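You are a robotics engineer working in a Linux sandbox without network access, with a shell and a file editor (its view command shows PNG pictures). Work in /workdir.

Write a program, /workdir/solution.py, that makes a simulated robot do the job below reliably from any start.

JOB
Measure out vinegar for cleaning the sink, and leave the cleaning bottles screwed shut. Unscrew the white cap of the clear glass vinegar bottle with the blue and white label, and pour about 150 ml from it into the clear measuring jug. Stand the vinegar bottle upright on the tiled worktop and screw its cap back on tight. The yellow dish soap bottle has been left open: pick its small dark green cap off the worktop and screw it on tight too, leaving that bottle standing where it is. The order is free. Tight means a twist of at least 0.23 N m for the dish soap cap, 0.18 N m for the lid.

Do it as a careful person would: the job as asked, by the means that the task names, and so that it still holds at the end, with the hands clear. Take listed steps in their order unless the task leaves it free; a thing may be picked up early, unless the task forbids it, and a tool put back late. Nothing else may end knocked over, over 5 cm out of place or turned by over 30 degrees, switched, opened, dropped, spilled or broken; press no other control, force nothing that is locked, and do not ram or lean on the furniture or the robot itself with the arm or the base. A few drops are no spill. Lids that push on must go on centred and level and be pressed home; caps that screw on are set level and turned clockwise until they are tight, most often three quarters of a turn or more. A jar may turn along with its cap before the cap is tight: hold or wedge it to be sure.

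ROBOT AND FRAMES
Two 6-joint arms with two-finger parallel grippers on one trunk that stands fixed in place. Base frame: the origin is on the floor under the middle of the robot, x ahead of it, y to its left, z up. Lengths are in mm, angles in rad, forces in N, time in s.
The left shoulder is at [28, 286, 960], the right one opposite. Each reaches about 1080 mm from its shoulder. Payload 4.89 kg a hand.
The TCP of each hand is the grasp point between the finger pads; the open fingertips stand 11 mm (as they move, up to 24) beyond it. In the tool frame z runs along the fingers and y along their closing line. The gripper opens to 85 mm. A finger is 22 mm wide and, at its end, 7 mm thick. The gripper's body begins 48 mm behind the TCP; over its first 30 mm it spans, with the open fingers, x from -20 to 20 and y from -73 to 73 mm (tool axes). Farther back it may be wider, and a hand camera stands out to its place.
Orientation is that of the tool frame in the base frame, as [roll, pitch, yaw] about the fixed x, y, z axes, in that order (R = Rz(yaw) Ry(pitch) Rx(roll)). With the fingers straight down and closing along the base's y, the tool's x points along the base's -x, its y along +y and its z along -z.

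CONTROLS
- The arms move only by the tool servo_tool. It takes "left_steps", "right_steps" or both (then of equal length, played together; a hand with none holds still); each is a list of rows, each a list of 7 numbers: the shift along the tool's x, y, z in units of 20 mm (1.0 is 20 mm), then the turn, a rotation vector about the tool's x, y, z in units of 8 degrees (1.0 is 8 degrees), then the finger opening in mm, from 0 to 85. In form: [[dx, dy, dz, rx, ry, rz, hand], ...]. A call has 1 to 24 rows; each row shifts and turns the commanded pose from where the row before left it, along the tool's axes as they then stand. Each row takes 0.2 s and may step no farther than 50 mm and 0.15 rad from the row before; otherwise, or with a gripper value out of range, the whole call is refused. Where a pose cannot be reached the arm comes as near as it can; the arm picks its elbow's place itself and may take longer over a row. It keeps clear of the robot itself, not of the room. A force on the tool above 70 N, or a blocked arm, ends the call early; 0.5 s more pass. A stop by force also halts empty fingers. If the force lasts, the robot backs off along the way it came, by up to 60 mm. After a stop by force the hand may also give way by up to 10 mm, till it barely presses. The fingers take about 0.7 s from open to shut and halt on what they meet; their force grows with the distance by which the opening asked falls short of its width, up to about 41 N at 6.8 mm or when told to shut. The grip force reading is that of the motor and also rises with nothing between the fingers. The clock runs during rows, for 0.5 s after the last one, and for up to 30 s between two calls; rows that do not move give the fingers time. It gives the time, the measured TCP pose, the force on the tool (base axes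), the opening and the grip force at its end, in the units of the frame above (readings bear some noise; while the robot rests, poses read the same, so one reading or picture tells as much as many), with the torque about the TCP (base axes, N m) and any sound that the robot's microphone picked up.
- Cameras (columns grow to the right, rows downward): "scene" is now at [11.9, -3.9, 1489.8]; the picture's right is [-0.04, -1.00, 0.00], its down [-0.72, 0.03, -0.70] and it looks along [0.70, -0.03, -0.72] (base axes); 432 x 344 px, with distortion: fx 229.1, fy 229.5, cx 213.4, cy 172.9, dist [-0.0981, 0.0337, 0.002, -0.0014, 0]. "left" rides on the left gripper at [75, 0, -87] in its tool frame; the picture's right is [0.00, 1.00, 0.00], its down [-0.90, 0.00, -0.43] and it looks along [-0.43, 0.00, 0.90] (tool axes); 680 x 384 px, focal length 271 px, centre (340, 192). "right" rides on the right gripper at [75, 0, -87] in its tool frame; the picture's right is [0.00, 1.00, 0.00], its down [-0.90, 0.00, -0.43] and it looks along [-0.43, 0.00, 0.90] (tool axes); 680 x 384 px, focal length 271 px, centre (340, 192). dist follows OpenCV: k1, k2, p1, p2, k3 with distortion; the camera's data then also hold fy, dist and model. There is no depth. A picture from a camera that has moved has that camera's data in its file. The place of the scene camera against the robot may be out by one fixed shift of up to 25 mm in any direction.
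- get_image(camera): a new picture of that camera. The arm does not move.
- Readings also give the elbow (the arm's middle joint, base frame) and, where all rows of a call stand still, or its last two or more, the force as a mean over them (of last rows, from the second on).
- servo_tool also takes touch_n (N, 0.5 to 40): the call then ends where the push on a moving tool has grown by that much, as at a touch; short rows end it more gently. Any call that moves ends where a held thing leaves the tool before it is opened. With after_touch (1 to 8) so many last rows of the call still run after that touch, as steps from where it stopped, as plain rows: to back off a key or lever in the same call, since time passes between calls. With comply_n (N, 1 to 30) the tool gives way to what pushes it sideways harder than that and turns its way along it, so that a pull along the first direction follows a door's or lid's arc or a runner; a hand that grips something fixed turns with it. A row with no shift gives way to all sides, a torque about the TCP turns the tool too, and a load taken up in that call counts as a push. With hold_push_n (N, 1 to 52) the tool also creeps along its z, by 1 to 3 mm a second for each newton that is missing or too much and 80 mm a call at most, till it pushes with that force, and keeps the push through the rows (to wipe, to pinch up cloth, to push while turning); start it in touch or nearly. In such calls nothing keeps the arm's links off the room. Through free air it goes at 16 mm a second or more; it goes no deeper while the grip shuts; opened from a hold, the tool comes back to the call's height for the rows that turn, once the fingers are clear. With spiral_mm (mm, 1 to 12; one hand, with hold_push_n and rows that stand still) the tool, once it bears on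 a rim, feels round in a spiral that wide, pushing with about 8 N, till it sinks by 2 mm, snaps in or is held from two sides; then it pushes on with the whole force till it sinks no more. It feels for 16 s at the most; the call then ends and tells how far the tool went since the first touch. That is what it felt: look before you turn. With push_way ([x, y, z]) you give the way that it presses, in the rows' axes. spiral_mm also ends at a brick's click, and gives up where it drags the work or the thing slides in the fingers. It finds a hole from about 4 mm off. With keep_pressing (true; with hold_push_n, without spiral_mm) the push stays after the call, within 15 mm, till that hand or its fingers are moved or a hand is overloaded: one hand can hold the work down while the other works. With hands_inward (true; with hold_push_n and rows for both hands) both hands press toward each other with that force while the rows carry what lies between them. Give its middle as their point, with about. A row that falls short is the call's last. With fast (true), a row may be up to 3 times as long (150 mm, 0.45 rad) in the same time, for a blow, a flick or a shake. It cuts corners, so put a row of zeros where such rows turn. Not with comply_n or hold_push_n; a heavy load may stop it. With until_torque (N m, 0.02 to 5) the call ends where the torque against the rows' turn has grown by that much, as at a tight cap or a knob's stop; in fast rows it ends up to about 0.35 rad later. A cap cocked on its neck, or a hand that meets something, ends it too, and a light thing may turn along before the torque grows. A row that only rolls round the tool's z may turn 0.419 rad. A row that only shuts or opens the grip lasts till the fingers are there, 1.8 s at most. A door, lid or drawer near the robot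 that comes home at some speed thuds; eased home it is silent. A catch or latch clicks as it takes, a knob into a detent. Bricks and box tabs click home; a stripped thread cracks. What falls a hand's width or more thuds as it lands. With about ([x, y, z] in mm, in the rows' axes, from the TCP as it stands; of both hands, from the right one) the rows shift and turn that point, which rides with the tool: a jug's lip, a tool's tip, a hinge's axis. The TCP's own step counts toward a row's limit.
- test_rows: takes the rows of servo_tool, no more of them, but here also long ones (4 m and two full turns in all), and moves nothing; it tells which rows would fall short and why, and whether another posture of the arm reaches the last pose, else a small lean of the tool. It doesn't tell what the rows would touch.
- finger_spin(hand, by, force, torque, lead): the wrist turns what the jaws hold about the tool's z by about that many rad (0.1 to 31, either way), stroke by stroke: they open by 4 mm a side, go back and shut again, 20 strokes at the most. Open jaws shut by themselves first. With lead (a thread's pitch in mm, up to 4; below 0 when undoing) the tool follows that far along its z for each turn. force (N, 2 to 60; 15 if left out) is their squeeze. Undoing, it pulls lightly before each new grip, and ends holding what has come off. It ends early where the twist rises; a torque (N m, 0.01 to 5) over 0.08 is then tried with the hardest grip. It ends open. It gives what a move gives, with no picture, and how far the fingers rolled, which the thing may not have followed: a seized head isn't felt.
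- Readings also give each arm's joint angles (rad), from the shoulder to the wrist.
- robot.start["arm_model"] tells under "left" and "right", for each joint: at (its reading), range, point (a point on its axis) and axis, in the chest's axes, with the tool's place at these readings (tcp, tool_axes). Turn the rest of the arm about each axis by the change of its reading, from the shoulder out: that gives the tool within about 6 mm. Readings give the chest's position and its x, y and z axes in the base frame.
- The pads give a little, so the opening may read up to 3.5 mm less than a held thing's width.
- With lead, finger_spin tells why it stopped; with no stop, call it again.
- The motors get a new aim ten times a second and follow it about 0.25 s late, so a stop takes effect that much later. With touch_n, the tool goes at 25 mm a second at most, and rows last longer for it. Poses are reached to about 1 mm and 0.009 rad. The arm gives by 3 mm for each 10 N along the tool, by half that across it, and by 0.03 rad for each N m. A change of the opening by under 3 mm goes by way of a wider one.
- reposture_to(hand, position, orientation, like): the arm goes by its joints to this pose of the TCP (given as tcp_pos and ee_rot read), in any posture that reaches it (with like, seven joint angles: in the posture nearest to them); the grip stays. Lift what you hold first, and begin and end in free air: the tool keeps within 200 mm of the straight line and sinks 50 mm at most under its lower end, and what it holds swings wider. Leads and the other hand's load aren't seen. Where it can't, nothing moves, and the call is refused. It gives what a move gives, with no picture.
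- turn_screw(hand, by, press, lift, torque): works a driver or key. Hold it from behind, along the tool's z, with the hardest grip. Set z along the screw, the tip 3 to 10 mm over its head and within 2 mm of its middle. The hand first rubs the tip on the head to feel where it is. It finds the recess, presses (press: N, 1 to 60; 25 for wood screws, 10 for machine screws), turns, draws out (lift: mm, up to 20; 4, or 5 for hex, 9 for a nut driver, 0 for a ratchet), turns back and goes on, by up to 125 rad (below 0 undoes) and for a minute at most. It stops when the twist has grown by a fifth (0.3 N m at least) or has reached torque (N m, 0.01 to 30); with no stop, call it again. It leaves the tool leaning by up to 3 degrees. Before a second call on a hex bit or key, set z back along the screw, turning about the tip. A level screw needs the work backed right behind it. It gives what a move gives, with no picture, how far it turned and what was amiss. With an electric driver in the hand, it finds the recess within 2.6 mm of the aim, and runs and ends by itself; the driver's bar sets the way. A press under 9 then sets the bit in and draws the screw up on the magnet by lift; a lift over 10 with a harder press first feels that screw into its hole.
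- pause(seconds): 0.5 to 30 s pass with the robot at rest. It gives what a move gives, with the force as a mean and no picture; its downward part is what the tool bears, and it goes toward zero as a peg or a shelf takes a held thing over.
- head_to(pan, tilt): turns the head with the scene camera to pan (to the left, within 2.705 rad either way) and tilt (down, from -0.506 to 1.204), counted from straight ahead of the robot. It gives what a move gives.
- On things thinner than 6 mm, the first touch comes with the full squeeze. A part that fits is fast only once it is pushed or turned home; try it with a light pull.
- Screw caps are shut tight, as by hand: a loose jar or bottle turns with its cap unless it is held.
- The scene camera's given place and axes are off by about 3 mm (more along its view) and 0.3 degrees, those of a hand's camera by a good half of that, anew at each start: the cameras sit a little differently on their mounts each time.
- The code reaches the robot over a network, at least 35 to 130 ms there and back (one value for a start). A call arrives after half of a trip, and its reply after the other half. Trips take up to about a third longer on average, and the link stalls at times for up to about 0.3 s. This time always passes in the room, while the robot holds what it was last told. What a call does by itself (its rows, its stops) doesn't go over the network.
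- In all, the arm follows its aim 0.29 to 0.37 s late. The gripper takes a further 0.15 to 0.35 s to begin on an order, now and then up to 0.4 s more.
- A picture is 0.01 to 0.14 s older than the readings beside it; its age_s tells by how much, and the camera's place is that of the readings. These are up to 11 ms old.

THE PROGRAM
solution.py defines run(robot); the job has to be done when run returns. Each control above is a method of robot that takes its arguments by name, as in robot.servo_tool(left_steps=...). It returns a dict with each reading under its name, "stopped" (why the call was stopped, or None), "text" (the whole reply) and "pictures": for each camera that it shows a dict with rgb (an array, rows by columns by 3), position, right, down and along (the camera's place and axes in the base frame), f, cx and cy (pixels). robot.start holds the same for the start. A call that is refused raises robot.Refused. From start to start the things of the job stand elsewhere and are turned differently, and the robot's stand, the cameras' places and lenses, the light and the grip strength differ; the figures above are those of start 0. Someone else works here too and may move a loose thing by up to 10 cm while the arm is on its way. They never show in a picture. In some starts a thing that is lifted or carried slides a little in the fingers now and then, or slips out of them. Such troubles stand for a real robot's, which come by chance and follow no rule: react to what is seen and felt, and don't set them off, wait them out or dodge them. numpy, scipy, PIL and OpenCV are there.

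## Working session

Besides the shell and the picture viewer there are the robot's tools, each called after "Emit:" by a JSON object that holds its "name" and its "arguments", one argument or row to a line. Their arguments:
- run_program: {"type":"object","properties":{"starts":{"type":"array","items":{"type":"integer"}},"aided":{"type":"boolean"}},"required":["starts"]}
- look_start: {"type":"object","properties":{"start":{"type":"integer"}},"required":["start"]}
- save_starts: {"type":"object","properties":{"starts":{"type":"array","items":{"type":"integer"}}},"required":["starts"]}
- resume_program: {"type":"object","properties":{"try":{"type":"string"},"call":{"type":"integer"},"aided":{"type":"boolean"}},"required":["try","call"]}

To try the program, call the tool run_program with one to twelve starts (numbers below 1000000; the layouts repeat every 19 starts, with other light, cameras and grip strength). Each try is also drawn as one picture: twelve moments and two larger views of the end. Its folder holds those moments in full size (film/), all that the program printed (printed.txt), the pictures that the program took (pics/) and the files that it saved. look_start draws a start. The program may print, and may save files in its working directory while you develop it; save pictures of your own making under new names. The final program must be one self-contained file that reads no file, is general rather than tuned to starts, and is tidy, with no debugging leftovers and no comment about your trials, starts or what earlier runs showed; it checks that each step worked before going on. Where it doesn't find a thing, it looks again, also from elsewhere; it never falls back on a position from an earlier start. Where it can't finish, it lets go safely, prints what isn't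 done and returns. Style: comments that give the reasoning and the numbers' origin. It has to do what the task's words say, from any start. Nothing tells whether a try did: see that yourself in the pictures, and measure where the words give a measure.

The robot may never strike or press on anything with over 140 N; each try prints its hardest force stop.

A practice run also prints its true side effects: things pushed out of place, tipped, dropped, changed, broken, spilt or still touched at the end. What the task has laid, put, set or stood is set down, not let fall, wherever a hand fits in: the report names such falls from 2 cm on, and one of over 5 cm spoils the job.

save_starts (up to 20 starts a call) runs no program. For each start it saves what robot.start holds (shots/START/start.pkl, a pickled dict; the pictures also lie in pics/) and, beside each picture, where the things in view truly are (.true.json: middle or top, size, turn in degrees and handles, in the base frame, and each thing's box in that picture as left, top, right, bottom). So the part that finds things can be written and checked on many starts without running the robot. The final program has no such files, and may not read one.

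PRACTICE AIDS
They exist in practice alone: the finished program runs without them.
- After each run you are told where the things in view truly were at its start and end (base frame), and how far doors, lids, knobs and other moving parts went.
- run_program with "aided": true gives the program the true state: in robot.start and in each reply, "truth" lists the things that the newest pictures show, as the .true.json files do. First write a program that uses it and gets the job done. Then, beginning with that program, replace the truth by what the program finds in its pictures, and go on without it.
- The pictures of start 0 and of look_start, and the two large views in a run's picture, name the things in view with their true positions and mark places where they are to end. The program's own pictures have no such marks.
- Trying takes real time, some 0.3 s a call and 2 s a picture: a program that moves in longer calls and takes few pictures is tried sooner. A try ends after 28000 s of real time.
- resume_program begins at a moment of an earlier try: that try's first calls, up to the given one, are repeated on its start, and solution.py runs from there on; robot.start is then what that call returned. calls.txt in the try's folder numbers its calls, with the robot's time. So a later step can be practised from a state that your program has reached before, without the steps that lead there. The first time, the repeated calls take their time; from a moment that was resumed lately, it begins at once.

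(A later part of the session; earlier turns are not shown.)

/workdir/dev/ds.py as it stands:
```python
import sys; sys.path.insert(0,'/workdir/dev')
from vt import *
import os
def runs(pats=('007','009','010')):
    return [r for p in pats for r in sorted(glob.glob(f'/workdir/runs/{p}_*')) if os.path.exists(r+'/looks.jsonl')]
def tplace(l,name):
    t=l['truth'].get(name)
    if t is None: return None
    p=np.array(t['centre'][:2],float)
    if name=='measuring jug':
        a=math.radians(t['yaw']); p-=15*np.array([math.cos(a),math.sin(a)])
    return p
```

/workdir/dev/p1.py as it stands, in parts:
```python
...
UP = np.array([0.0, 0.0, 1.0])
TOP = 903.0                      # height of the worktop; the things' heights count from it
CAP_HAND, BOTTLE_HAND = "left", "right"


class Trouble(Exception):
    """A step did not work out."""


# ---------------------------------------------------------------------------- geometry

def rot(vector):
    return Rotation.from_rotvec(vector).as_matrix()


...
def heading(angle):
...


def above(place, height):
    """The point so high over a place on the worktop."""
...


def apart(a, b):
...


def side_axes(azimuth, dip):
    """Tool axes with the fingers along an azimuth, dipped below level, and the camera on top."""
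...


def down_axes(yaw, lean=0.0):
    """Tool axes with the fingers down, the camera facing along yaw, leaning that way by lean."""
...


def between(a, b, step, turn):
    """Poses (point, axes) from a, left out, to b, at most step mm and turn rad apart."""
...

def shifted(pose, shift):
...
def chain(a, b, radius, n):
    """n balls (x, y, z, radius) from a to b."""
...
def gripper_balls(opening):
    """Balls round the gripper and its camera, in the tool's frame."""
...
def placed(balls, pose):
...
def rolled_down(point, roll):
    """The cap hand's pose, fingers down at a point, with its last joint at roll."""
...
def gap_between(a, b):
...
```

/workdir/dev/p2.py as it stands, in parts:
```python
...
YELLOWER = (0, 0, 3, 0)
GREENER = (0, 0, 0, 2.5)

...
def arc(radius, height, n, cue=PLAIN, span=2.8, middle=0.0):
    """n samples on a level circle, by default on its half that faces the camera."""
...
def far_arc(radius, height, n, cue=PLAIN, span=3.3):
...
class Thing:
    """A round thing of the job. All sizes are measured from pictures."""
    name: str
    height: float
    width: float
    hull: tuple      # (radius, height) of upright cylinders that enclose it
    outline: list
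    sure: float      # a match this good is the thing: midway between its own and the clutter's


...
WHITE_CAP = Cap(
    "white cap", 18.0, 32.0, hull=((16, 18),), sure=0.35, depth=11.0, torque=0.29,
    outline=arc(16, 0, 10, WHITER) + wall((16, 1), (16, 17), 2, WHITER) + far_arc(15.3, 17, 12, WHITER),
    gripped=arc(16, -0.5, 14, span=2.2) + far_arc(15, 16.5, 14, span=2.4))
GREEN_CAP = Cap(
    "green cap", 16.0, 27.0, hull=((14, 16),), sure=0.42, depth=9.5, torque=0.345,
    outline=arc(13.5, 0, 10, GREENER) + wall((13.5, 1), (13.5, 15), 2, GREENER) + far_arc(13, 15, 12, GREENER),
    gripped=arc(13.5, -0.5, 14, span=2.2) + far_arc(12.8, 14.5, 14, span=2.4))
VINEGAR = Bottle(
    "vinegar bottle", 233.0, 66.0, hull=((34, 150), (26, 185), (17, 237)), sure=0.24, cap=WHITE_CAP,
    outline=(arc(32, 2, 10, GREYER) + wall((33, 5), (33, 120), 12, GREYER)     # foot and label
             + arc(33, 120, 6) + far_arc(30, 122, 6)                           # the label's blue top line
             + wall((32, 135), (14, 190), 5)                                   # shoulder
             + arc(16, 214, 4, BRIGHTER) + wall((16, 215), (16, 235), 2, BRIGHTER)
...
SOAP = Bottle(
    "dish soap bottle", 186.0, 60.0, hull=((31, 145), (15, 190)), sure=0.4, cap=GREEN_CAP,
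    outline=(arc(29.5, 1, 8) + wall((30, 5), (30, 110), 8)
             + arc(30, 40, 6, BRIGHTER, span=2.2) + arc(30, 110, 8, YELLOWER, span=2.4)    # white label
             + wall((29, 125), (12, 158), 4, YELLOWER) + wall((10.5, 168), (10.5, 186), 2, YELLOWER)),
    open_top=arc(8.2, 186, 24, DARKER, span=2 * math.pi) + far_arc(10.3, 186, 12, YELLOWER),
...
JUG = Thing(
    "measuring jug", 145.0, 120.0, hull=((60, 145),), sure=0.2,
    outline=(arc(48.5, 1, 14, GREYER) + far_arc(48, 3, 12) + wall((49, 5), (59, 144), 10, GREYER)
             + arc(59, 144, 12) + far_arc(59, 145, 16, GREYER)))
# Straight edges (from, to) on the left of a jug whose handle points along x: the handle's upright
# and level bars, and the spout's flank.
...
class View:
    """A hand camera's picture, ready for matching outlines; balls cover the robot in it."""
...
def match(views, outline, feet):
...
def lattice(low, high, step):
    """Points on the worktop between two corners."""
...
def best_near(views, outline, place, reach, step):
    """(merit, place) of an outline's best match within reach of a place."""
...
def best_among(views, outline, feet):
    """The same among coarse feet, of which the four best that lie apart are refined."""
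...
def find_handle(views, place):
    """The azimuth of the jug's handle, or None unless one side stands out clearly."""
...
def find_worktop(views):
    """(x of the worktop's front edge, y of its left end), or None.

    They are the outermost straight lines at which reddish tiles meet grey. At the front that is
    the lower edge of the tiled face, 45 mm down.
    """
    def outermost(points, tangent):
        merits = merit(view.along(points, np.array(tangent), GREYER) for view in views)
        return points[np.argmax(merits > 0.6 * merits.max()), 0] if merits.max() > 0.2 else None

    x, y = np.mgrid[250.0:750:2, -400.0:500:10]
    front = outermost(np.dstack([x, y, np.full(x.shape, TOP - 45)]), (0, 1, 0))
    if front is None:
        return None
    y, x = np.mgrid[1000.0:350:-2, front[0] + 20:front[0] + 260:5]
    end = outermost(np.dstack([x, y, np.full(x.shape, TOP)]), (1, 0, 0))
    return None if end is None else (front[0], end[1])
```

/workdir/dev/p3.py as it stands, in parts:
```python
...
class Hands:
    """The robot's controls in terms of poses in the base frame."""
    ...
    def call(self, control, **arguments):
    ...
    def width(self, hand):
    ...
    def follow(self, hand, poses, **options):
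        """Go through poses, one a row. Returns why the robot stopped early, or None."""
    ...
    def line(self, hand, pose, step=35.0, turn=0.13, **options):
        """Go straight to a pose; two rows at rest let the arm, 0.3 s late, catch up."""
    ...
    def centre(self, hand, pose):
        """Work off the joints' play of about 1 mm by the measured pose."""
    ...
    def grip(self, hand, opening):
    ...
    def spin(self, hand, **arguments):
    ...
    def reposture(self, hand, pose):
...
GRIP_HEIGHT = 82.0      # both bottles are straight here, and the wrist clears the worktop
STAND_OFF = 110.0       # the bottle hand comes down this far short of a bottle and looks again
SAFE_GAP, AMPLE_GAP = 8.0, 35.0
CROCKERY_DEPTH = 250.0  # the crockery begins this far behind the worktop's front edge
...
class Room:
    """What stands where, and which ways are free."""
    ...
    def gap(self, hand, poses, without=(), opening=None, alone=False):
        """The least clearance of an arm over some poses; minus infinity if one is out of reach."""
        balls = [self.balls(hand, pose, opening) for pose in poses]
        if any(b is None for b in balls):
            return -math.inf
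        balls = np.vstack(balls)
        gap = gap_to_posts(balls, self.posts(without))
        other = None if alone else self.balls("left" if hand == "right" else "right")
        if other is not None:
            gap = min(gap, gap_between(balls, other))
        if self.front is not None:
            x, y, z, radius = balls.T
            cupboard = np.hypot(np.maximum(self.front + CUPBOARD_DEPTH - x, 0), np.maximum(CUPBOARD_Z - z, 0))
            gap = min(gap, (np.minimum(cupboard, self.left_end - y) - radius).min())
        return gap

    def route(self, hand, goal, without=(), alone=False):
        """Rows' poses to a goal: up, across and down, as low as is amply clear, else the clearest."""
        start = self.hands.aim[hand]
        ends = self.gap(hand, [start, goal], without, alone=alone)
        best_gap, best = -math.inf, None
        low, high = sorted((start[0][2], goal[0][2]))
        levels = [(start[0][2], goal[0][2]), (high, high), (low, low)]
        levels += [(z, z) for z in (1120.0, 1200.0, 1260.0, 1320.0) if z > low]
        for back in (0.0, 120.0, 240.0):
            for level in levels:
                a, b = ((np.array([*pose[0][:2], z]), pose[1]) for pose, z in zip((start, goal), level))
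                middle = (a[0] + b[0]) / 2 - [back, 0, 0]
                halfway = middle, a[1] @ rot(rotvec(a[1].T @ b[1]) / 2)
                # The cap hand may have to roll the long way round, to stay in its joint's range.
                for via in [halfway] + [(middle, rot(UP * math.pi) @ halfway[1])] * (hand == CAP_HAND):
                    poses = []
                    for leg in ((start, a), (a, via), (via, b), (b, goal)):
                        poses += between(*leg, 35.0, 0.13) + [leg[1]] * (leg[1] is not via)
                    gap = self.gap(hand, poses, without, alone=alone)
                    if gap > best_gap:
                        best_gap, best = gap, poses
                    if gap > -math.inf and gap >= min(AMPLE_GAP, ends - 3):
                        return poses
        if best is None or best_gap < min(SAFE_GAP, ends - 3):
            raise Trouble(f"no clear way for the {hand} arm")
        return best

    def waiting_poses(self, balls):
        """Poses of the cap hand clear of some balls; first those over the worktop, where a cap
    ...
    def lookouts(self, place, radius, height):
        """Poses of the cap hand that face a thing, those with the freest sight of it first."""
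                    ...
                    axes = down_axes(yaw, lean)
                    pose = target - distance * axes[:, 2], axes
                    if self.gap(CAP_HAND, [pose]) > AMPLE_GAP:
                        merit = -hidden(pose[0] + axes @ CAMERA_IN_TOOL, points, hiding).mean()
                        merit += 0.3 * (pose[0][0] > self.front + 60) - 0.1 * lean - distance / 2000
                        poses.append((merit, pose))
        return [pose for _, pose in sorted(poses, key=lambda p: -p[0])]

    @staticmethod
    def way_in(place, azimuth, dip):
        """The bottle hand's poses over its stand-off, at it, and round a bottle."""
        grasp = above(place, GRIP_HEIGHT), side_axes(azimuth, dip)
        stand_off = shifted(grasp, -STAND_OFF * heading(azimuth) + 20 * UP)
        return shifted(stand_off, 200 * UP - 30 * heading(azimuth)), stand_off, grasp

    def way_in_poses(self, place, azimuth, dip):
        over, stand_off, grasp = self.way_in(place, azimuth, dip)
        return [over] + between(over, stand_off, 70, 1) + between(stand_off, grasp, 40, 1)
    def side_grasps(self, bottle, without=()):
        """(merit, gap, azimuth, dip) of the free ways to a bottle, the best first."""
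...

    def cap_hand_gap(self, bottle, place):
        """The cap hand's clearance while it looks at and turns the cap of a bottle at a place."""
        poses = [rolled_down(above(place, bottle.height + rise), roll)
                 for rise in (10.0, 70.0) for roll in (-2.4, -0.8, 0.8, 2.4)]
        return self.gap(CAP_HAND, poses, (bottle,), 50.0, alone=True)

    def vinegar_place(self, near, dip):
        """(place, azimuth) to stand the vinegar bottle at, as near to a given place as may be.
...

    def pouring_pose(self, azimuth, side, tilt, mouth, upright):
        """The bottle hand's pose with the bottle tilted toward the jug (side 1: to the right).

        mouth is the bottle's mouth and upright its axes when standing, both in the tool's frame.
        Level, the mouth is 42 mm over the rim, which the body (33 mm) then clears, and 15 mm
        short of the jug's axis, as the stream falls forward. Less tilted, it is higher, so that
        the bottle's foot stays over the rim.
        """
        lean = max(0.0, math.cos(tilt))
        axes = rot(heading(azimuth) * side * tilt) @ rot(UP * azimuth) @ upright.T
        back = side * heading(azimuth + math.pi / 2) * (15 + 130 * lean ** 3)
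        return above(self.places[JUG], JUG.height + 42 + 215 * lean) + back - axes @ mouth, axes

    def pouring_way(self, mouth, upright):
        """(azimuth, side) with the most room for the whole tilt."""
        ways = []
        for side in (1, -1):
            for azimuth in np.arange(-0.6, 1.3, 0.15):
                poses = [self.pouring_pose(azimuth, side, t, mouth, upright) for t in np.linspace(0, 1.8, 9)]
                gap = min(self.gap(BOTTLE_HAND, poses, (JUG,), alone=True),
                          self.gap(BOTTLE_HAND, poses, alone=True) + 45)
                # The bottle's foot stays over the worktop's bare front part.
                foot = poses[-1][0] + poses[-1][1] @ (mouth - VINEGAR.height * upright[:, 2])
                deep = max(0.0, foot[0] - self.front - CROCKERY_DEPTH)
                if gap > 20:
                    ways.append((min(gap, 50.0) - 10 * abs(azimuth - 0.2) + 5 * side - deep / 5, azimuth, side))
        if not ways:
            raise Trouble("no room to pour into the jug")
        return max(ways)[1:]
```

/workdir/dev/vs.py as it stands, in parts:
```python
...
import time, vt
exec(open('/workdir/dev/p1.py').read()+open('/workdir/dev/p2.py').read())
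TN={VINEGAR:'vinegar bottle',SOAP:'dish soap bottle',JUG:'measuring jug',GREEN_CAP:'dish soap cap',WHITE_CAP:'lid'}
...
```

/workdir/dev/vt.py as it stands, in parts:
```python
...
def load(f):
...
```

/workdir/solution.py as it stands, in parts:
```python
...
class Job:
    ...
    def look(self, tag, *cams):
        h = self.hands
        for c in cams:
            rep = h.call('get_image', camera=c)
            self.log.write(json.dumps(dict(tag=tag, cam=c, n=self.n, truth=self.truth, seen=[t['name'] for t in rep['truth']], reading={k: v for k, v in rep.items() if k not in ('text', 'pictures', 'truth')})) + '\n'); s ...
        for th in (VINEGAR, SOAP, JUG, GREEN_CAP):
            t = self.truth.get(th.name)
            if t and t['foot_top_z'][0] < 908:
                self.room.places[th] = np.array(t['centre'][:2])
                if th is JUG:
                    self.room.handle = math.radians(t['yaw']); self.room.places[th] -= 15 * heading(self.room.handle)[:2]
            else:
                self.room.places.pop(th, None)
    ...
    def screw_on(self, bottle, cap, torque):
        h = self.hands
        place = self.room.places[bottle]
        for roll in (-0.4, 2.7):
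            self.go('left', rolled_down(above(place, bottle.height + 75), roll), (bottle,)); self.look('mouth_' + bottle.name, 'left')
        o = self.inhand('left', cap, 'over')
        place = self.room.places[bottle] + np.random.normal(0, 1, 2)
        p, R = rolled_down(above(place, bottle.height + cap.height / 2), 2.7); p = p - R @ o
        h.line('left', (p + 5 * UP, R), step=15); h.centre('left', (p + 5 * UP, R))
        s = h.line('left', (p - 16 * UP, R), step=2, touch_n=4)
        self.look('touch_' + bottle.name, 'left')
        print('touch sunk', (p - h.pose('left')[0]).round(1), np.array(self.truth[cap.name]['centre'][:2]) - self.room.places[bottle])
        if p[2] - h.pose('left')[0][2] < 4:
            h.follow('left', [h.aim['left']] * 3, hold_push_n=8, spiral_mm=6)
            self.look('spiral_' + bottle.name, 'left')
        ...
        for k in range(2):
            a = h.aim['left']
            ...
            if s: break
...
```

```bash
cd /workdir; cat > dev/p4.py <<'E'


# ---------------------------------------------------------------------------- keeping track

MOVED = 15.0            # sightings of a thing that stands still differ by up to 10 mm


class Eyes:
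    """Takes pictures and keeps the room's places up to date."""

    def __init__(self, hands, room):
        self.hands, self.room = hands, room
        self.mount_error = {"left": np.zeros(3), "right": np.zeros(3)}    # in the tool's frame

    def view(self, hand, masked=True, picture=None):
        picture = picture or self.hands.call("get_image", camera=hand)["pictures"][hand]
        pose, balls = self.hands.pose(hand), [np.zeros((0, 4))]
        if masked:
            fingers = gripper_balls(self.hands.width(hand))
            balls += [placed(b, pose) for b in (fingers[fingers[:, 2] > -70], self.room.load[hand]) if b is not None]
            balls += [b for b in [self.room.balls(OTHER[hand])] if b is not None]
        return View(picture, np.vstack(balls), pose[1] @ self.mount_error[hand])

    def locate(self, thing, views, anywhere=False, refine=True):
        """Seek a thing, near its last place if it has one, and note where it is. Tells if it was seen."""
        room = self.room
        last = room.places.get(thing)
        low, high = np.array([room.front, -650.0]), np.array([room.front + 450, room.left_end])
        if last is not None and not anywhere:      # someone may have moved it by 100 mm
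            low, high = np.maximum(low, last - 125), np.minimum(high, last + 125)
        feet = lattice(low, high, 4.0)
        for other, place in room.places.items():
            if other is not thing:
                feet = feet[np.linalg.norm(feet[:, :2] - place, axis=1) > (thing.width + other.width) / 2 - 10]
        best, place = best_among(views, thing.outline, feet)
        stayed = last is not None and apart(place, last) < MOVED
        # That the best match lies where the thing last stood is evidence too.
        if best < thing.sure * (0.6 if stayed else 1.0):
            return False
        if refine or not stayed:
            room.places[thing] = place
        if thing is JUG and (room.handle is None or not stayed):
            room.handle = find_handle(views, place)
        return True

    def nothing_moved(self, views, without=()):
        """Update the places of whatever the views show elsewhere; tells if there was no such thing."""
        before = dict(self.room.places)
        for thing in before:
            if thing not in without:
                self.locate(thing, views, refine=False)
        return all(self.room.places[thing] is place for thing, place in before.items())

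    def fit_top(self, bottle, views):
        """(whether it is open, its axis as each view has it) from close views of a bottle's top."""
        for is_open, outline, least in ((True, bottle.open_top, 0.32), (False, bottle.shut_top, 0.25)):
            fits = [best_near([view], outline, self.room.places[bottle], 15.0, 1.0) for view in views]
            fits = [best_near([view], outline, place, 1.5, 0.25) for view, (_, place) in zip(views, fits)]
            if np.mean([best for best, _ in fits]) > least and apart(fits[0][1], fits[-1][1]) < 12:
                return is_open, [place for _, place in fits]
        raise Trouble(f"the top of the {bottle.name} is not to be seen")

    def cap_reach(self, cap, view):
        """How far the held cap's lower edge lies beyond the TCP; it may have slid along the fingers."""
        point, axes = self.hands.pose(CAP_HAND)
        reaches = np.arange(-2.0, 38.0, 0.5)
        merits = match([view], cap.gripped, point + np.outer(reaches, axes[:, 2]))
        if merits.max() < 0.2:
            raise Trouble(f"the {cap.name} does not sit straight in the fingers")
        return reaches[merits.argmax()]


# ---------------------------------------------------------------------------- the job

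NEWTONS_PER_ML = 0.00987          # vinegar weighs 1.006 g a ml
WANTED_ML, TOLERANCE_ML = 150.0, 12.0
CAP_OPENING = 55.0
LOOK_RISE = 75.0                  # from this high over a mouth, a held cap does not hide it
WOUND_UP = 2.7                    # a roll near the joint's end, which leaves most of a turn


class Job:
    """The bottle hand holds a bottle from the side while the cap hand works on it from above.

    Each task starts from what is known to be done, so it can be taken up again after trouble.
    """

    def __init__(self, robot):
        self.robot = robot
        self.hands = Hands(robot)
        self.room = Room(self.hands)
        self.eyes = Eyes(self.hands, self.room)
        self.cap = self.bottle = None     # what the hands hold
        self.dip = 0.0                    # of the grasp on the bottle
        self.taken_from = None            # where the vinegar bottle stood, while it is in the air
        self.not_tight = {SOAP}
        self.full_weight = None           # of the open vinegar bottle before pouring, N
        self.poured, self.tilt = 0.0, 0.0     # ml so far, and the steepest tilt so far in degrees

    # ------------------------------------------------------------------------ moving about

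    def move(self, hand, pose, **options):
        """A straight move that must not meet anything."""
        stopped = self.hands.line(hand, pose, **options)
        if stopped:
            raise Trouble(f"the {hand} arm was stopped: {stopped}")

    def go(self, hand, goal, without=(), then=()):
        """Go round things to a goal. The bottle hand has right of way, also for the poses in then."""
        poses = self.room.route(hand, goal, without, alone=hand == BOTTLE_HAND)
        if hand == BOTTLE_HAND:
            self.make_room([*poses, *then])
        stopped = self.hands.follow(hand, poses + [goal])
        if stopped:
            raise Trouble(f"the {hand} arm was stopped: {stopped}")

    def go_to_first(self, poses):
        """Send the cap hand to the first of the poses that it can get to; tells if there was one."""
        for pose in poses[:25]:
            try:
                self.go(CAP_HAND, pose)
                return True
            except NoWay:
                pass
        return False

    def make_room(self, poses, always=False):
        """Have the cap hand step aside from these poses of the bottle hand."""
        balls = [self.room.balls(BOTTLE_HAND, pose) for pose in poses]
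        if any(b is None for b in balls):
            raise NoWay(f"the {BOTTLE_HAND} arm cannot reach there")
        balls = np.vstack(balls)
        if always or gap_between(balls, self.room.balls(CAP_HAND)) < AMPLE_GAP:
            if not self.go_to_first(self.room.waiting_poses(balls)):
                raise NoWay(f"the {CAP_HAND} arm cannot step aside")

    def step_aside(self):
        self.make_room([self.hands.aim[BOTTLE_HAND]], always=True)

    def rise(self, height):
        """Take the cap hand straight up to a height over the worktop."""
        roll = min(WOUND_UP, max(-WOUND_UP, self.hands.roll(CAP_HAND)))
        self.move(CAP_HAND, rolled_down(above(self.hands.aim[CAP_HAND][0], height), roll), step=10)

    def resting_pose(self):
        """The bottle hand's pose high over the front edge, whence it sees most of the worktop."""
        return np.array([self.room.front - 50, -230.0, 1270.0]), side_axes(-0.1, 0.5)

    # ------------------------------------------------------------------------ looking

    def survey(self):
        """Find the worktop and, in three views together, the things on it."""
        hands, room, eyes = self.hands, self.room, self.eyes
        at_start = [eyes.view(hand, picture=self.robot.start["pictures"][hand]) for hand in OTHER]
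        # Both poses are near those of the start, and 180 mm higher than the tallest bottle.
        self.move(CAP_HAND, (np.array([420.0, 300.0, 1320.0]), down_axes(0.0, 0.3)))
        views = [eyes.view(CAP_HAND)]
        self.move(BOTTLE_HAND, (np.array([340.0, -250.0, 1320.0]), down_axes(0.0)))
        worktop = find_worktop(at_start + views) or find_worktop(views + [eyes.view(BOTTLE_HAND)])
        if worktop is None:
            raise Trouble("the worktop's edges are not to be seen")
        room.front, room.left_end = worktop
        hands.reposture(BOTTLE_HAND, self.resting_pose())
        self.move(BOTTLE_HAND, self.resting_pose())
        self.move(CAP_HAND, (np.array([room.front - 30, 60.0, 1300.0]), down_axes(0.0, 0.3)))
        views += [eyes.view(BOTTLE_HAND), eyes.view(CAP_HAND)]
        things = SOAP, VINEGAR, JUG, GREEN_CAP        # the plainest first: a place found is taken
        for thing in things:
            eyes.locate(thing, views)
        for thing in things:
            if thing not in room.places or (thing is JUG and room.handle is None):
                self.search(thing, views)

    def search(self, thing, earlier_views=()):
        """Look for a thing with the cap hand: from two sides at its last place, then all along
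        the worktop. Tells if it was found."""
        room = self.room
        spots = [room.places[thing]] * 2 if thing in room.places else []
        spots += [(room.front + 150, y) for y in np.arange(room.left_end - 280, -500, -280)]
        views, stood = list(earlier_views), []
        for spot in spots:
            if self.go_to_first([pose for pose in room.lookouts(spot, thing.width / 2, thing.height)
                                 if all(apart(pose[0], point) > 120 for point in stood)]):
                stood.append(self.hands.aim[CAP_HAND][0])
                views.append(self.eyes.view(CAP_HAND))
                self.eyes.nothing_moved(views[-1:], (thing, self.bottle))
                if any(self.eyes.locate(thing, views[-n:], anywhere=len(stood) > 1) for n in (3, 1)):
                    return True
        return False

    def find(self, thing):
        if not self.search(thing):
            raise Trouble(f"the {thing.name} is not to be found standing on the worktop")

    def confirm(self, thing, hand):
        """(whether the hand's camera sees the thing, whether all is still as the plan had it)."""
        view, planned = self.eyes.view(hand), self.room.places[thing]
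        seen = self.eyes.locate(thing, [view])
        calm = self.eyes.nothing_moved([view], (thing,))
        return seen, seen and calm and apart(planned, self.room.places[thing]) < MOVED

    def look_at_top(self, last_roll):
        """Find the held bottle's top exactly. Gives (whether it is open, the last view).

        The two views are half a turn apart: their mean is free of the error of the camera's
        mount, and their difference measures that error for later.
        """
        views = []
        for roll in (last_roll - math.copysign(math.pi, last_roll), last_roll):
            point = above(self.room.places[self.bottle], self.bottle.height + LOOK_RISE)
            self.go(CAP_HAND, rolled_down(point, roll))
            views.append(self.eyes.view(CAP_HAND, masked=False))
        is_open, (first, second) = self.eyes.fit_top(self.bottle, views)
        self.room.places[self.bottle] = (first + second) / 2
        error = np.array([*(first - second) / 2, 0.0])
        views[-1].eye += error
        self.eyes.mount_error[CAP_HAND] += self.hands.pose(CAP_HAND)[1].T @ error
        return is_open, views[-1]

    # ------------------------------------------------------------------------ the bottle hand

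    def grips(self, hand, thing):
        """The pads give by up to 3.5 mm."""
        return -4.5 < self.hands.width(hand) - thing.width < 2.5

    def hold(self, bottle):
        """Grasp a standing bottle from the side, looking twice more on the way."""
        if self.bottle is bottle:
            return
        self.release()
        room = self.room
        seen = bottle in room.places
        for _ in range(5):
            if not seen:
                self.find(bottle)
            ways = room.side_grasps(bottle)
            if not ways:
                raise NoWay(f"there is no room to grasp the {bottle.name}")
            azimuth, self.dip = ways[0][2:]
            over, *lower = room.way_in(room.places[bottle], azimuth, self.dip)
            self.go(BOTTLE_HAND, over, then=lower)
            seen, as_planned = self.confirm(bottle, BOTTLE_HAND)
            if not as_planned or not self.eyes.nothing_moved([self.eyes.view(CAP_HAND)], (bottle,)):
                continue
            self.move(BOTTLE_HAND, room.way_in(room.places[bottle], azimuth, self.dip)[1], step=25)
            seen, as_planned = self.confirm(bottle, BOTTLE_HAND)
            if as_planned:
                _, stand_off, grasp = room.way_in(room.places[bottle], azimuth, self.dip)
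                poses = [stand_off] + between(stand_off, grasp, 10, 1) + [grasp] * 2
                self.bottle = bottle
                if self.hands.follow(BOTTLE_HAND, poses, touch_n=4):
                    raise Trouble(f"the hand met something on its way round the {bottle.name}")
                self.hands.grip(BOTTLE_HAND, 0)
                self.regrip()
                return
            self.move(BOTTLE_HAND, over)
        raise Trouble(f"the {bottle.name} is not where it was seen")

    def regrip(self):
        """Let the bottle settle flat on its foot between the fingers, and grip it again."""
        self.hands.grip(BOTTLE_HAND, self.bottle.width + 10)
        self.hands.grip(BOTTLE_HAND, 0)
        if not self.grips(BOTTLE_HAND, self.bottle):
            raise Trouble(f"the {self.bottle.name} is not in the hand")
        self.room.places[self.bottle] = self.hands.pose(BOTTLE_HAND)[0][:2]

    def release(self):
        """Let go of the bottle, back off the way the hand came in, and rest."""
        if self.bottle is None:
            return
        self.set_down()
        self.hands.grip(BOTTLE_HAND, 85)
        point, axes = self.hands.pose(BOTTLE_HAND)
        over, stand_off, _ = self.room.way_in(point, math.atan2(axes[1, 2], axes[0, 2]), self.dip)
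        self.make_room([stand_off, over])
        self.move(BOTTLE_HAND, stand_off, step=15)
        self.bottle = None
        self.move(BOTTLE_HAND, over)
        self.go(BOTTLE_HAND, self.resting_pose())
        self.eyes.nothing_moved([self.eyes.view(BOTTLE_HAND)])

    def set_down(self):
        """Stand the vinegar bottle on the worktop, if it is in the air, and keep hold of it."""
        if self.taken_from is None:
            return
        place, azimuth = self.room.vinegar_place(self.taken_from, self.dip)
        standing = self.room.way_in(place, azimuth, self.dip)[2]
        self.go(BOTTLE_HAND, shifted(standing, 30 * UP))
        # 8 N are the bottle's weight and a little more.
        if not self.hands.line(BOTTLE_HAND, shifted(standing, -15 * UP), step=2, touch_n=8):
            raise Trouble("the vinegar bottle did not meet the worktop")
        self.taken_from = self.room.load[BOTTLE_HAND] = None
        self.room.places[VINEGAR] = place
        self.regrip()

    # ------------------------------------------------------------------------ pouring

    def measure_vinegar(self):
        if self.poured > WANTED_ML - TOLERANCE_ML:
            return
        hands, room = self.hands, self.room
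        if JUG not in room.places:
            self.find(JUG)
        self.hold(VINEGAR)
        if self.cap is not WHITE_CAP:
            self.unscrew()
        self.find(JUG)
        upright = side_axes(0.0, self.dip).T
        point, axes = hands.pose(BOTTLE_HAND)
        mouth = axes.T @ (above(room.places[VINEGAR], VINEGAR.height) - point)
        self.taken_from = room.places.pop(VINEGAR)
        room.load[BOTTLE_HAND] = np.vstack([
            chain(*(upright[:, 2] * (z - GRIP_HEIGHT) for z in ends), radius, n)
            for ends, radius, n in (((25, 135), 35, 4), ((170, 220), 21, 3))])
        self.move(BOTTLE_HAND, shifted(hands.aim[BOTTLE_HAND], 20 * UP), step=5)
        self.weigh(30)
        for _ in range(5):
            if self.poured > WANTED_ML - TOLERANCE_ML:
                self.set_down()
                return
            self.pour(mouth, upright)
        raise Trouble("the vinegar does not run")

    def weigh(self, seconds):
        """Update the amount poured from the weight that the bottle has lost."""
        weight = self.hands.weigh(BOTTLE_HAND, seconds)
        if weight < 1.5 or not self.grips(BOTTLE_HAND, VINEGAR):
            raise Trouble("the vinegar bottle has slipped from the hand")
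        self.full_weight = self.full_weight or weight
        self.poured = (self.full_weight - weight) / NEWTONS_PER_ML

    def pour(self, mouth, upright):
        """Go over the jug and, if it is still there, tilt the bottle step by step, weighing it."""
        hands, room = self.hands, self.room
        jug = room.places[JUG]
        azimuth, side = room.pouring_way(mouth, upright)

        def tilting(start, end, step):
            tilts = np.linspace(start, end, 2 + int(abs(end - start) / step))
            return [room.pouring_pose(jug, azimuth, side, math.radians(t), mouth, upright) for t in tilts]

        sweep = tilting(0, STEEPEST, 10)
        self.go(BOTTLE_HAND, sweep[0])
        self.find(JUG)
        if apart(jug, room.places[JUG]) > MOVED:
            return
        self.make_room(sweep)
        # At 6.5 N the vinegar stands at the label's top and reaches the lip at 85 degrees.
        tilt = max(self.tilt - 0.5, 80.0 - 20 * max(0.0, self.full_weight - 6.5))
        try:
            stopped = hands.follow(BOTTLE_HAND, tilting(0, tilt, 4) + tilting(tilt, tilt, 1))
            self.eyes.nothing_moved([self.eyes.view(CAP_HAND)])
            while (not stopped and apart(jug, room.places[JUG]) <= MOVED
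                   and self.poured < WANTED_ML - 6 and tilt < STEEPEST):
                # Once it runs, a degree more pours 25 ml within 10 s; asking for a degree for
                # each 40 ml that lack comes up to the amount from below.
                running = self.poured > 30
                step = max(0.25, (WANTED_ML - self.poured) / 40) if running else 2.0
                stopped = hands.follow(BOTTLE_HAND, tilting(tilt, tilt + step, 1))
                tilt += step
                self.tilt = max(self.tilt, tilt)
                if running:
                    hands.call("pause", seconds=8)
                self.weigh(15 if running else 3)
        finally:
            lean = math.degrees(math.acos(min(1.0, hands.aim[BOTTLE_HAND][1][2] @ upright[:, 2])))
            hands.follow(BOTTLE_HAND, tilting(lean, 0, 4.5))
        if stopped:
            raise Trouble(f"the {BOTTLE_HAND} arm was stopped: {stopped}")
        self.weigh(30)

    # ------------------------------------------------------------------------ the cap hand

    def grip_cap(self, cap, pose):
        if self.hands.line(CAP_HAND, pose, step=5, touch_n=5):
            raise Trouble(f"the fingers met something on their way round the {cap.name}")
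        self.hands.centre(CAP_HAND, pose)
        self.hands.grip(CAP_HAND, 0)
        self.cap, self.room.load[CAP_HAND] = cap, np.array([[0.0, 0.0, 14.0, 20.0]])
        self.check_cap()
        self.room.places.pop(cap, None)

    def check_cap(self):
        if not self.grips(CAP_HAND, self.cap):
            raise Trouble(f"the {self.cap.name} is not in the fingers")

    def open_cap_hand(self):
        self.hands.grip(CAP_HAND, CAP_OPENING)
        self.cap = self.room.load[CAP_HAND] = None

    def unscrew(self):
        """Take the cap off the held bottle, if it has it on, and keep it in the hand."""
        bottle = self.bottle
        self.hands.opening[CAP_HAND] = CAP_OPENING
        if self.look_at_top(-WOUND_UP)[0]:
            return
        # The pads then cover the cap but not the collar under it.
        self.grip_cap(bottle.cap, rolled_down(above(self.room.places[bottle], bottle.height + 6), -WOUND_UP))
        self.not_tight.add(bottle)
        for force in (40, 60, 60):
            if "come off" in self.hands.spin(CAP_HAND, by=-15, force=force, lead=-THREAD_PITCH):
                self.rise(bottle.height + LOOK_RISE)
                self.check_cap()
                return
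        raise Trouble(f"the {bottle.cap.name} does not come off")

    def pick_up(self, cap):
        """Pick a cap off the worktop, looking twice more on the way."""
        room = self.room
        self.release()
        self.open_cap_hand()
        seen = cap in room.places
        for _ in range(5):
            if not seen:
                self.find(cap)
            gap, roll = room.way_down(room.places[cap], cap)
            if gap < SAFE_GAP:
                raise NoWay(f"there is no room to pick up the {cap.name}")
            self.go(CAP_HAND, rolled_down(above(room.places[cap], OVER_ALL), roll))
            seen, as_planned = self.confirm(cap, CAP_HAND)
            if not as_planned:
                continue
            self.move(CAP_HAND, rolled_down(above(room.places[cap], 65), roll))
            seen, as_planned = self.confirm(cap, CAP_HAND)
            if as_planned:
                self.grip_cap(cap, rolled_down(above(room.places[cap], PICK_HEIGHT), roll))
            self.rise(OVER_ALL)
            if as_planned:
                self.check_cap()
                return
        raise Trouble(f"the {cap.name} is not where it was seen")

    def lay_down(self):
        """Set the held cap, if there is one, on a free spot of the worktop."""
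        if self.cap is None:
            return
        room, cap = self.room, self.cap
        spots = [np.array([room.front + 80, y]) for y in np.arange(room.left_end - 200, 0, -50)]
        (gap, roll), spot = max(((room.way_down(spot, cap), spot) for spot in spots), key=lambda way: way[0][0])
        if gap < SAFE_GAP:
            raise NoWay(f"there is no room to lay the {cap.name} down")
        self.go(CAP_HAND, rolled_down(above(spot, OVER_ALL), roll))
        self.move(CAP_HAND, rolled_down(above(spot, 45), roll))
        self.hands.line(CAP_HAND, rolled_down(above(spot, 15), roll), step=2, touch_n=4)
        self.open_cap_hand()
        room.places[cap] = spot
        self.rise(OVER_ALL)

    def seat_cap(self):
        """Set the held cap over the held bottle's neck, down to the thread."""
        hands, bottle, cap = self.hands, self.bottle, self.cap
        is_open, view = self.look_at_top(WOUND_UP)
        self.check_cap()
        if not is_open:
            raise Trouble(f"the mouth of the {bottle.name} is not to be seen")
        on_rim = rolled_down(above(self.room.places[bottle], bottle.height + self.eyes.cap_reach(cap, view)), WOUND_UP)
        self.move(CAP_HAND, shifted(on_rim, 7 * UP), step=15)
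        hands.centre(CAP_HAND, shifted(on_rim, 7 * UP))
        if not hands.line(CAP_HAND, shifted(on_rim, -(cap.depth + 8) * UP), step=2, touch_n=4):
            raise Trouble(f"the {cap.name} did not meet the neck")
        # A cap that has caught on the rim is pressed; if that won't do, it feels round for the neck.
        for feeling in ({}, {"spiral_mm": 6}, None):
            if on_rim[0][2] - hands.pose(CAP_HAND)[0][2] > cap.depth / 2:
                return
            if feeling is not None:
                hands.follow(CAP_HAND, [hands.aim[CAP_HAND]] * 8, hold_push_n=8, **feeling)
        raise Trouble(f"the {cap.name} does not go over the neck")

    def tighten_cap(self):
        """Turn the seated cap clockwise till it is tight, let go and see that it is on."""
        hands, bottle, cap = self.hands, self.bottle, self.cap
        # The first 5.3 rad go in one grip, so that the fingers never open on a loose cap.
        for _ in range(2):
            point, axes = hands.aim[CAP_HAND]
            snug = hands.follow(CAP_HAND, [(point, rot(-UP * 0.14 * i) @ axes) for i in range(1, 20)],
                                hold_push_n=4, until_torque=0.15)
            if snug:
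                break
        self.check_cap()
        if snug and WOUND_UP - hands.roll(CAP_HAND) < 2.0:
            raise Trouble(f"the {cap.name} jams after less than a third of a turn")
        if not snug and not self.cap_is_fast():
            raise Trouble(f"the thread of the {cap.name} has not taken")
        for _ in range(3):
            if "torque asked" in hands.spin(CAP_HAND, by=12, force=30, lead=THREAD_PITCH, torque=cap.torque):
                break
        else:
            raise Trouble(f"the {cap.name} does not come tight")
        self.open_cap_hand()
        self.rise(bottle.height + LOOK_RISE)
        if self.eyes.fit_top(bottle, [self.eyes.view(CAP_HAND, masked=False)])[0]:
            raise Trouble(f"the {bottle.name} is still open")
        self.not_tight.discard(bottle)

    def cap_is_fast(self):
        """Try the held cap with a light pull; one that is not fast ends lifted clear of the neck."""
        pose = self.hands.aim[CAP_HAND]
        fast = self.hands.line(CAP_HAND, shifted(pose, 20 * UP), step=2, touch_n=10)
        if fast:
            self.hands.line(CAP_HAND, pose)
        return bool(fast)

    def shut(self, bottle):
        if bottle not in self.not_tight:
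            return
        if self.cap is not bottle.cap:
            self.lay_down()
            if bottle.cap not in self.room.places:      # it may be sitting on the neck
                self.hold(bottle)
                self.unscrew()
        if self.cap is not bottle.cap:
            self.pick_up(bottle.cap)
            self.step_aside()
        self.hold(bottle)
        self.seat_cap()
        self.tighten_cap()
        self.step_aside()
        self.release()

    # ------------------------------------------------------------------------ the whole

    def recover(self):
        """After trouble: the bottle stands, both hands are up, and a cap is held only if it is free."""
        if self.hands.aim[CAP_HAND][0][2] < TOP + OVER_ALL and self.hands.aim[CAP_HAND][1][2, 2] < -0.99:
            if self.cap is None or not self.grips(CAP_HAND, self.cap) or self.cap_is_fast():
                self.open_cap_hand()
            self.rise(OVER_ALL)
        if self.cap is not None and not self.grips(CAP_HAND, self.cap):
            self.open_cap_hand()
        if self.taken_from is not None and not self.grips(BOTTLE_HAND, VINEGAR):
            self.taken_from = self.room.load[BOTTLE_HAND] = None
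            self.room.places[VINEGAR] = self.hands.pose(BOTTLE_HAND)[0][:2]
        self.release()

    def let_go(self):
        self.recover()
        self.lay_down()
        self.step_aside()

    def attempt(self, task, tries):
        """Run a task, recovering before each further try. Tells if it came to its end."""
        for again in range(tries):
            try:
                if again:
                    self.recover()
                task()
                return True
            except (Trouble, self.robot.Refused) as trouble:
                print(f"Trouble: {trouble}")
        return False

    def run(self):
        if self.attempt(self.survey, 1):
            # The vinegar comes first, as it can then be stood out of the way to the soap bottle.
            for task in (self.measure_vinegar, lambda: self.shut(VINEGAR), lambda: self.shut(SOAP)):
                if not self.attempt(task, 3):
                    self.attempt(self.recover, 2)
            self.attempt(self.let_go, 2)
        undone = [f"the {bottle.name} is not screwed shut" for bottle in self.not_tight]
        if abs(self.poured - WANTED_ML) > 2 * TOLERANCE_ML:
            undone.append(f"the jug has not got {WANTED_ML:.0f} ml of vinegar")
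        undone += [f"the {thing.name} is still in the hand" for thing in (self.bottle, self.cap) if thing]
        print(f"Poured {self.poured:.0f} ml by weight.", "Not done: " + "; ".join(undone) if undone else "All done.")


def run(robot):
    Job(robot).run()
E
python3 - <<'E'
s=open('/workdir/dev/p1.py').read()
s=s.replace('''CAP_HAND, BOTTLE_HAND = "left", "right"
''','''CAP_HAND, BOTTLE_HAND = "left", "right"
OTHER = {"left": "right", "right": "left"}
''')
s=s.replace('''    """A step did not work out."""
''','''    """A step did not work out."""


class NoWay(Trouble):
    """An arm has no clear way to where it should go; it has not moved."""
''')
open('/workdir/dev/p1.py','w').write(s)
s=open('/workdir/dev/p2.py').read()
s=s.replace("gripped=arc(16, -0.5, 14, span=2.2) + far_arc(15, 16.5, 14, span=2.4))","gripped=arc(16, -1.5, 14, span=2.2) + far_arc(15, 15, 14, span=2.4))")
s=s.replace("GREENER = (0, 0, 0, 2.5)","GREENER = (0, 0, 0, 4)")
s=s.replace("45 mm down","60 mm down").replace("TOP - 45","TOP - 60")
s=s.replace('''# Straight edges (from, to)''','''THREAD_PITCH = 3.0
# Straight edges (from, to)''')
open('/workdir/dev/p2.py','w').write(s)
s=open('/workdir/dev/p3.py').read()
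s=s.replace('self.balls("left" if hand == "right" else "right")','self.balls(OTHER[hand])')
s=s.replace('raise Trouble(','raise NoWay(')
s=s.replace('''    def pouring_pose(self, azimuth, side, tilt, mouth, upright):''','''    @staticmethod
    def pouring_pose(jug, azimuth, side, tilt, mouth, upright):''')
s=s.replace("return above(self.places[JUG], JUG.height + 42","return above(jug, JUG.height + 42")
s=s.replace('''                poses = [self.pouring_pose(azimuth, side, t, mouth, upright) for t in np.linspace(0, 1.8, 9)]
''','''                poses = [self.pouring_pose(self.places[JUG], azimuth, side, tilt, mouth, upright)
                         for tilt in np.linspace(0, math.radians(STEEPEST), 9)]
''')
s=s.replace('''SAFE_GAP, AMPLE_GAP''','''PICK_HEIGHT = 26.0      # closing on a cap, the fingertips then pass 2 mm over the worktop
OVER_ALL = 290.0        # at this height the cap hand is clear of all that stands there
STEEPEST = 102.0        # degrees of tilt; by then the bottle would be nearly empty
SAFE_GAP, AMPLE_GAP''',1)
s=s.replace('''    def cap_hand_gap(''','''    def way_down(self, place, cap):
        """(gap, roll) for the cap hand to go straight down to the worktop, rolled as little as may be."""
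        heights = np.linspace(PICK_HEIGHT, OVER_ALL, 6)
        ways = [(min(40.0, self.gap(CAP_HAND, [rolled_down(above(place, z), roll) for z in heights], (cap,), 55.0)),
                 roll) for roll in np.linspace(-2.6, 2.6, 27)]
        return max(ways, key=lambda way: way[0] - abs(way[1]))

    def cap_hand_gap(''')
open('/workdir/dev/p3.py','w').write(s)
E
cat > dev/log.py <<'E'


# ======== development logging (not part of the final program)
import json, time, traceback
TN = {VINEGAR: 'vinegar bottle', SOAP: 'dish soap bottle', JUG: 'measuring jug', GREEN_CAP: 'dish soap cap', WHITE_CAP: 'lid'}
HOOKS = []
def run(robot):
    job = Job(robot); h = job.hands; truth = {}; S = dict(n=0, tag='start'); log = open('looks.jsonl', 'w')
    def tp(th):
        t = truth.get(TN[th])
        if not t: return None
        p = np.array(t['centre'][:2], float)
        return p - 15 * heading(math.radians(t['yaw']))[:2] if th is JUG else p
    def note(rep):
        for t in rep.get('truth') or []:
            old = truth.get(t['name'])
            if old and 'foot_top_z' in t and old['foot_top_z'][0] < 908 and t['foot_top_z'][0] < 908 and apart(old['centre'], t['centre']) > 8:
                print('MOVED', S['n'], t['name'], old['centre'], t['centre'])
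            truth[t['name']] = t
    note(robot.start); call = h.call
    def logged(control, **kw):
        rep = call(control, **kw); S['n'] += 1; note(rep)
        extra = [l for l in rep['text'].split('\n') if not l.startswith(('left_', 'right_', 'left joints', 'right joints', 'chest', 'head', 'time_s', 'taken'))]
        if extra: print('   >>', S['n'], h.reading['time_s'], control, [e[:100] for e in extra])
        if control == 'get_image':
            log.write(json.dumps(dict(tag=S['tag'], cam=kw['camera'], n=S['n'], truth=truth, pose={k: [x.tolist() for x in h.pose(k)] for k in OTHER}, width={k: h.width(k) for k in OTHER},
                places={t.name: list(map(float, p)) for t, p in job.room.places.items()})) + '\n'); log.flush()
        return rep
    h.call = logged
    def wrap(obj, name, after=None, tag=False):
        f = getattr(obj, name)
        def g(*a, **k):
            old = S['tag']
            if tag:
                S['tag'] = name + ''.join('_' + TN[x] for x in a if isinstance(x, Thing)); print('==', S['n'], h.reading['time_s'], S['tag'])
            try: r = f(*a, **k)
            finally: S['tag'] = old
            if after: after(r, *a, **k)
            return r
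        setattr(obj, name, g)
    for name in 'survey search hold unscrew pour pick_up lay_down seat_cap tighten_cap recover'.split(): wrap(job, name, tag=True)
    G = globals(); ba = G['best_among']
    def best(*a):
        S['best'] = ba(*a); return S['best']
    G['best_among'] = best
    def loc(r, th, views, anywhere=False, refine=True):
        m, p = S['best']; t = tp(th); k = job.room.places.get(th)
        if refine or k is p: print('  ', 'loc' if refine else 'SHIFTED', S['n'], th.name, len(views), r, round(m, 2), p.round(1), '' if t is None else f'err {(p - t).round(1)}', (job.room.handle and round(math.degrees(job.room.handle)), truth.get(TN[JUG], {}).get('yaw')) if th is JUG else '')
    wrap(job.eyes, 'locate', loc)
    def fit(r, b, views):
        t = tp(b); print('   top', b.name, r[0], np.round(r[1], 1).tolist(), '' if t is None else f'err {(np.mean(r[1], 0) - t).round(1)}', [[round(best_near([v], o, r[1][i], 6, 1)[0], 2) for i, v in enumerate(views)] for o in (b.open_top, b.shut_top)])
    wrap(job.eyes, 'fit_top', fit)
    def reach(r, cap, view):
        t = truth.get(TN[cap]); S['reach'] = r; p, R = h.pose('left')
        print('   reach', r, round(match([view], cap.gripped, (p + r * R[:, 2])[None])[0], 2), t and (R.T @ (np.array(t['centre']) - p) + [0, 0, cap.height / 2]).round(1))
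    wrap(job.eyes, 'cap_reach', reach)
    wrap(job, 'seat_cap', lambda r: print('   sunk', round(TOP + job.bottle.height + S['reach'] - h.pose('left')[0][2], 1), (h.pose('left')[0][:2] - job.room.places[job.bottle]).round(1)))
    wrap(job, 'weigh', lambda r, s: print('   weigh', s, round(job.tilt, 1), round(job.poured), job.full_weight))
    wrap(job, 'survey', lambda r: print('   worktop', job.room.front, job.room.left_end, truth.get('tiled worktop', {}).get('top')))
    wrap(h, 'spin', lambda r, *a, **k: print('   roll', h.roll('left'), h.width('left')))
    wrap(job.room, 'side_grasps', lambda r, b, without=(): without or print('   grasp', b.name, np.round(r[:1], 2)))
    wrap(job.room, 'vinegar_place', lambda r, *a: print('   place', r))
    wrap(job.room, 'pouring_way', lambda r, *a: print('   way', r))
    for hook in HOOKS: hook(job, S, truth)
    t0 = time.process_time()
    try: job.run()
    except Exception: print('CRASH', traceback.format_exc()[-900:])
    print('cpu', round(time.process_time() - t0), 'calls', S['n'], 'time', h.reading['time_s'])
    print(' ' * 2500)
E
cat > dev/build.sh <<'E'
#!/bin/sh
# build.sh [extra files]: solution.py = the four parts (+ dev extras such as log.py)
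cd /workdir/dev && cat p1.py p2.py p3.py p4.py "$@" > ../solution.py && python3 -c "import ast;ast.parse(open('/workdir/solution.py').read())" && wc -l ../solution.py
E
chmod +x dev/build.sh; dev/build.sh log.py; python3 -m pyflakes solution.py 2>&1 | head; python3 -c "import solution"
```

```text
1335 ../solution.py
python3.13: No module named pyflakes
```

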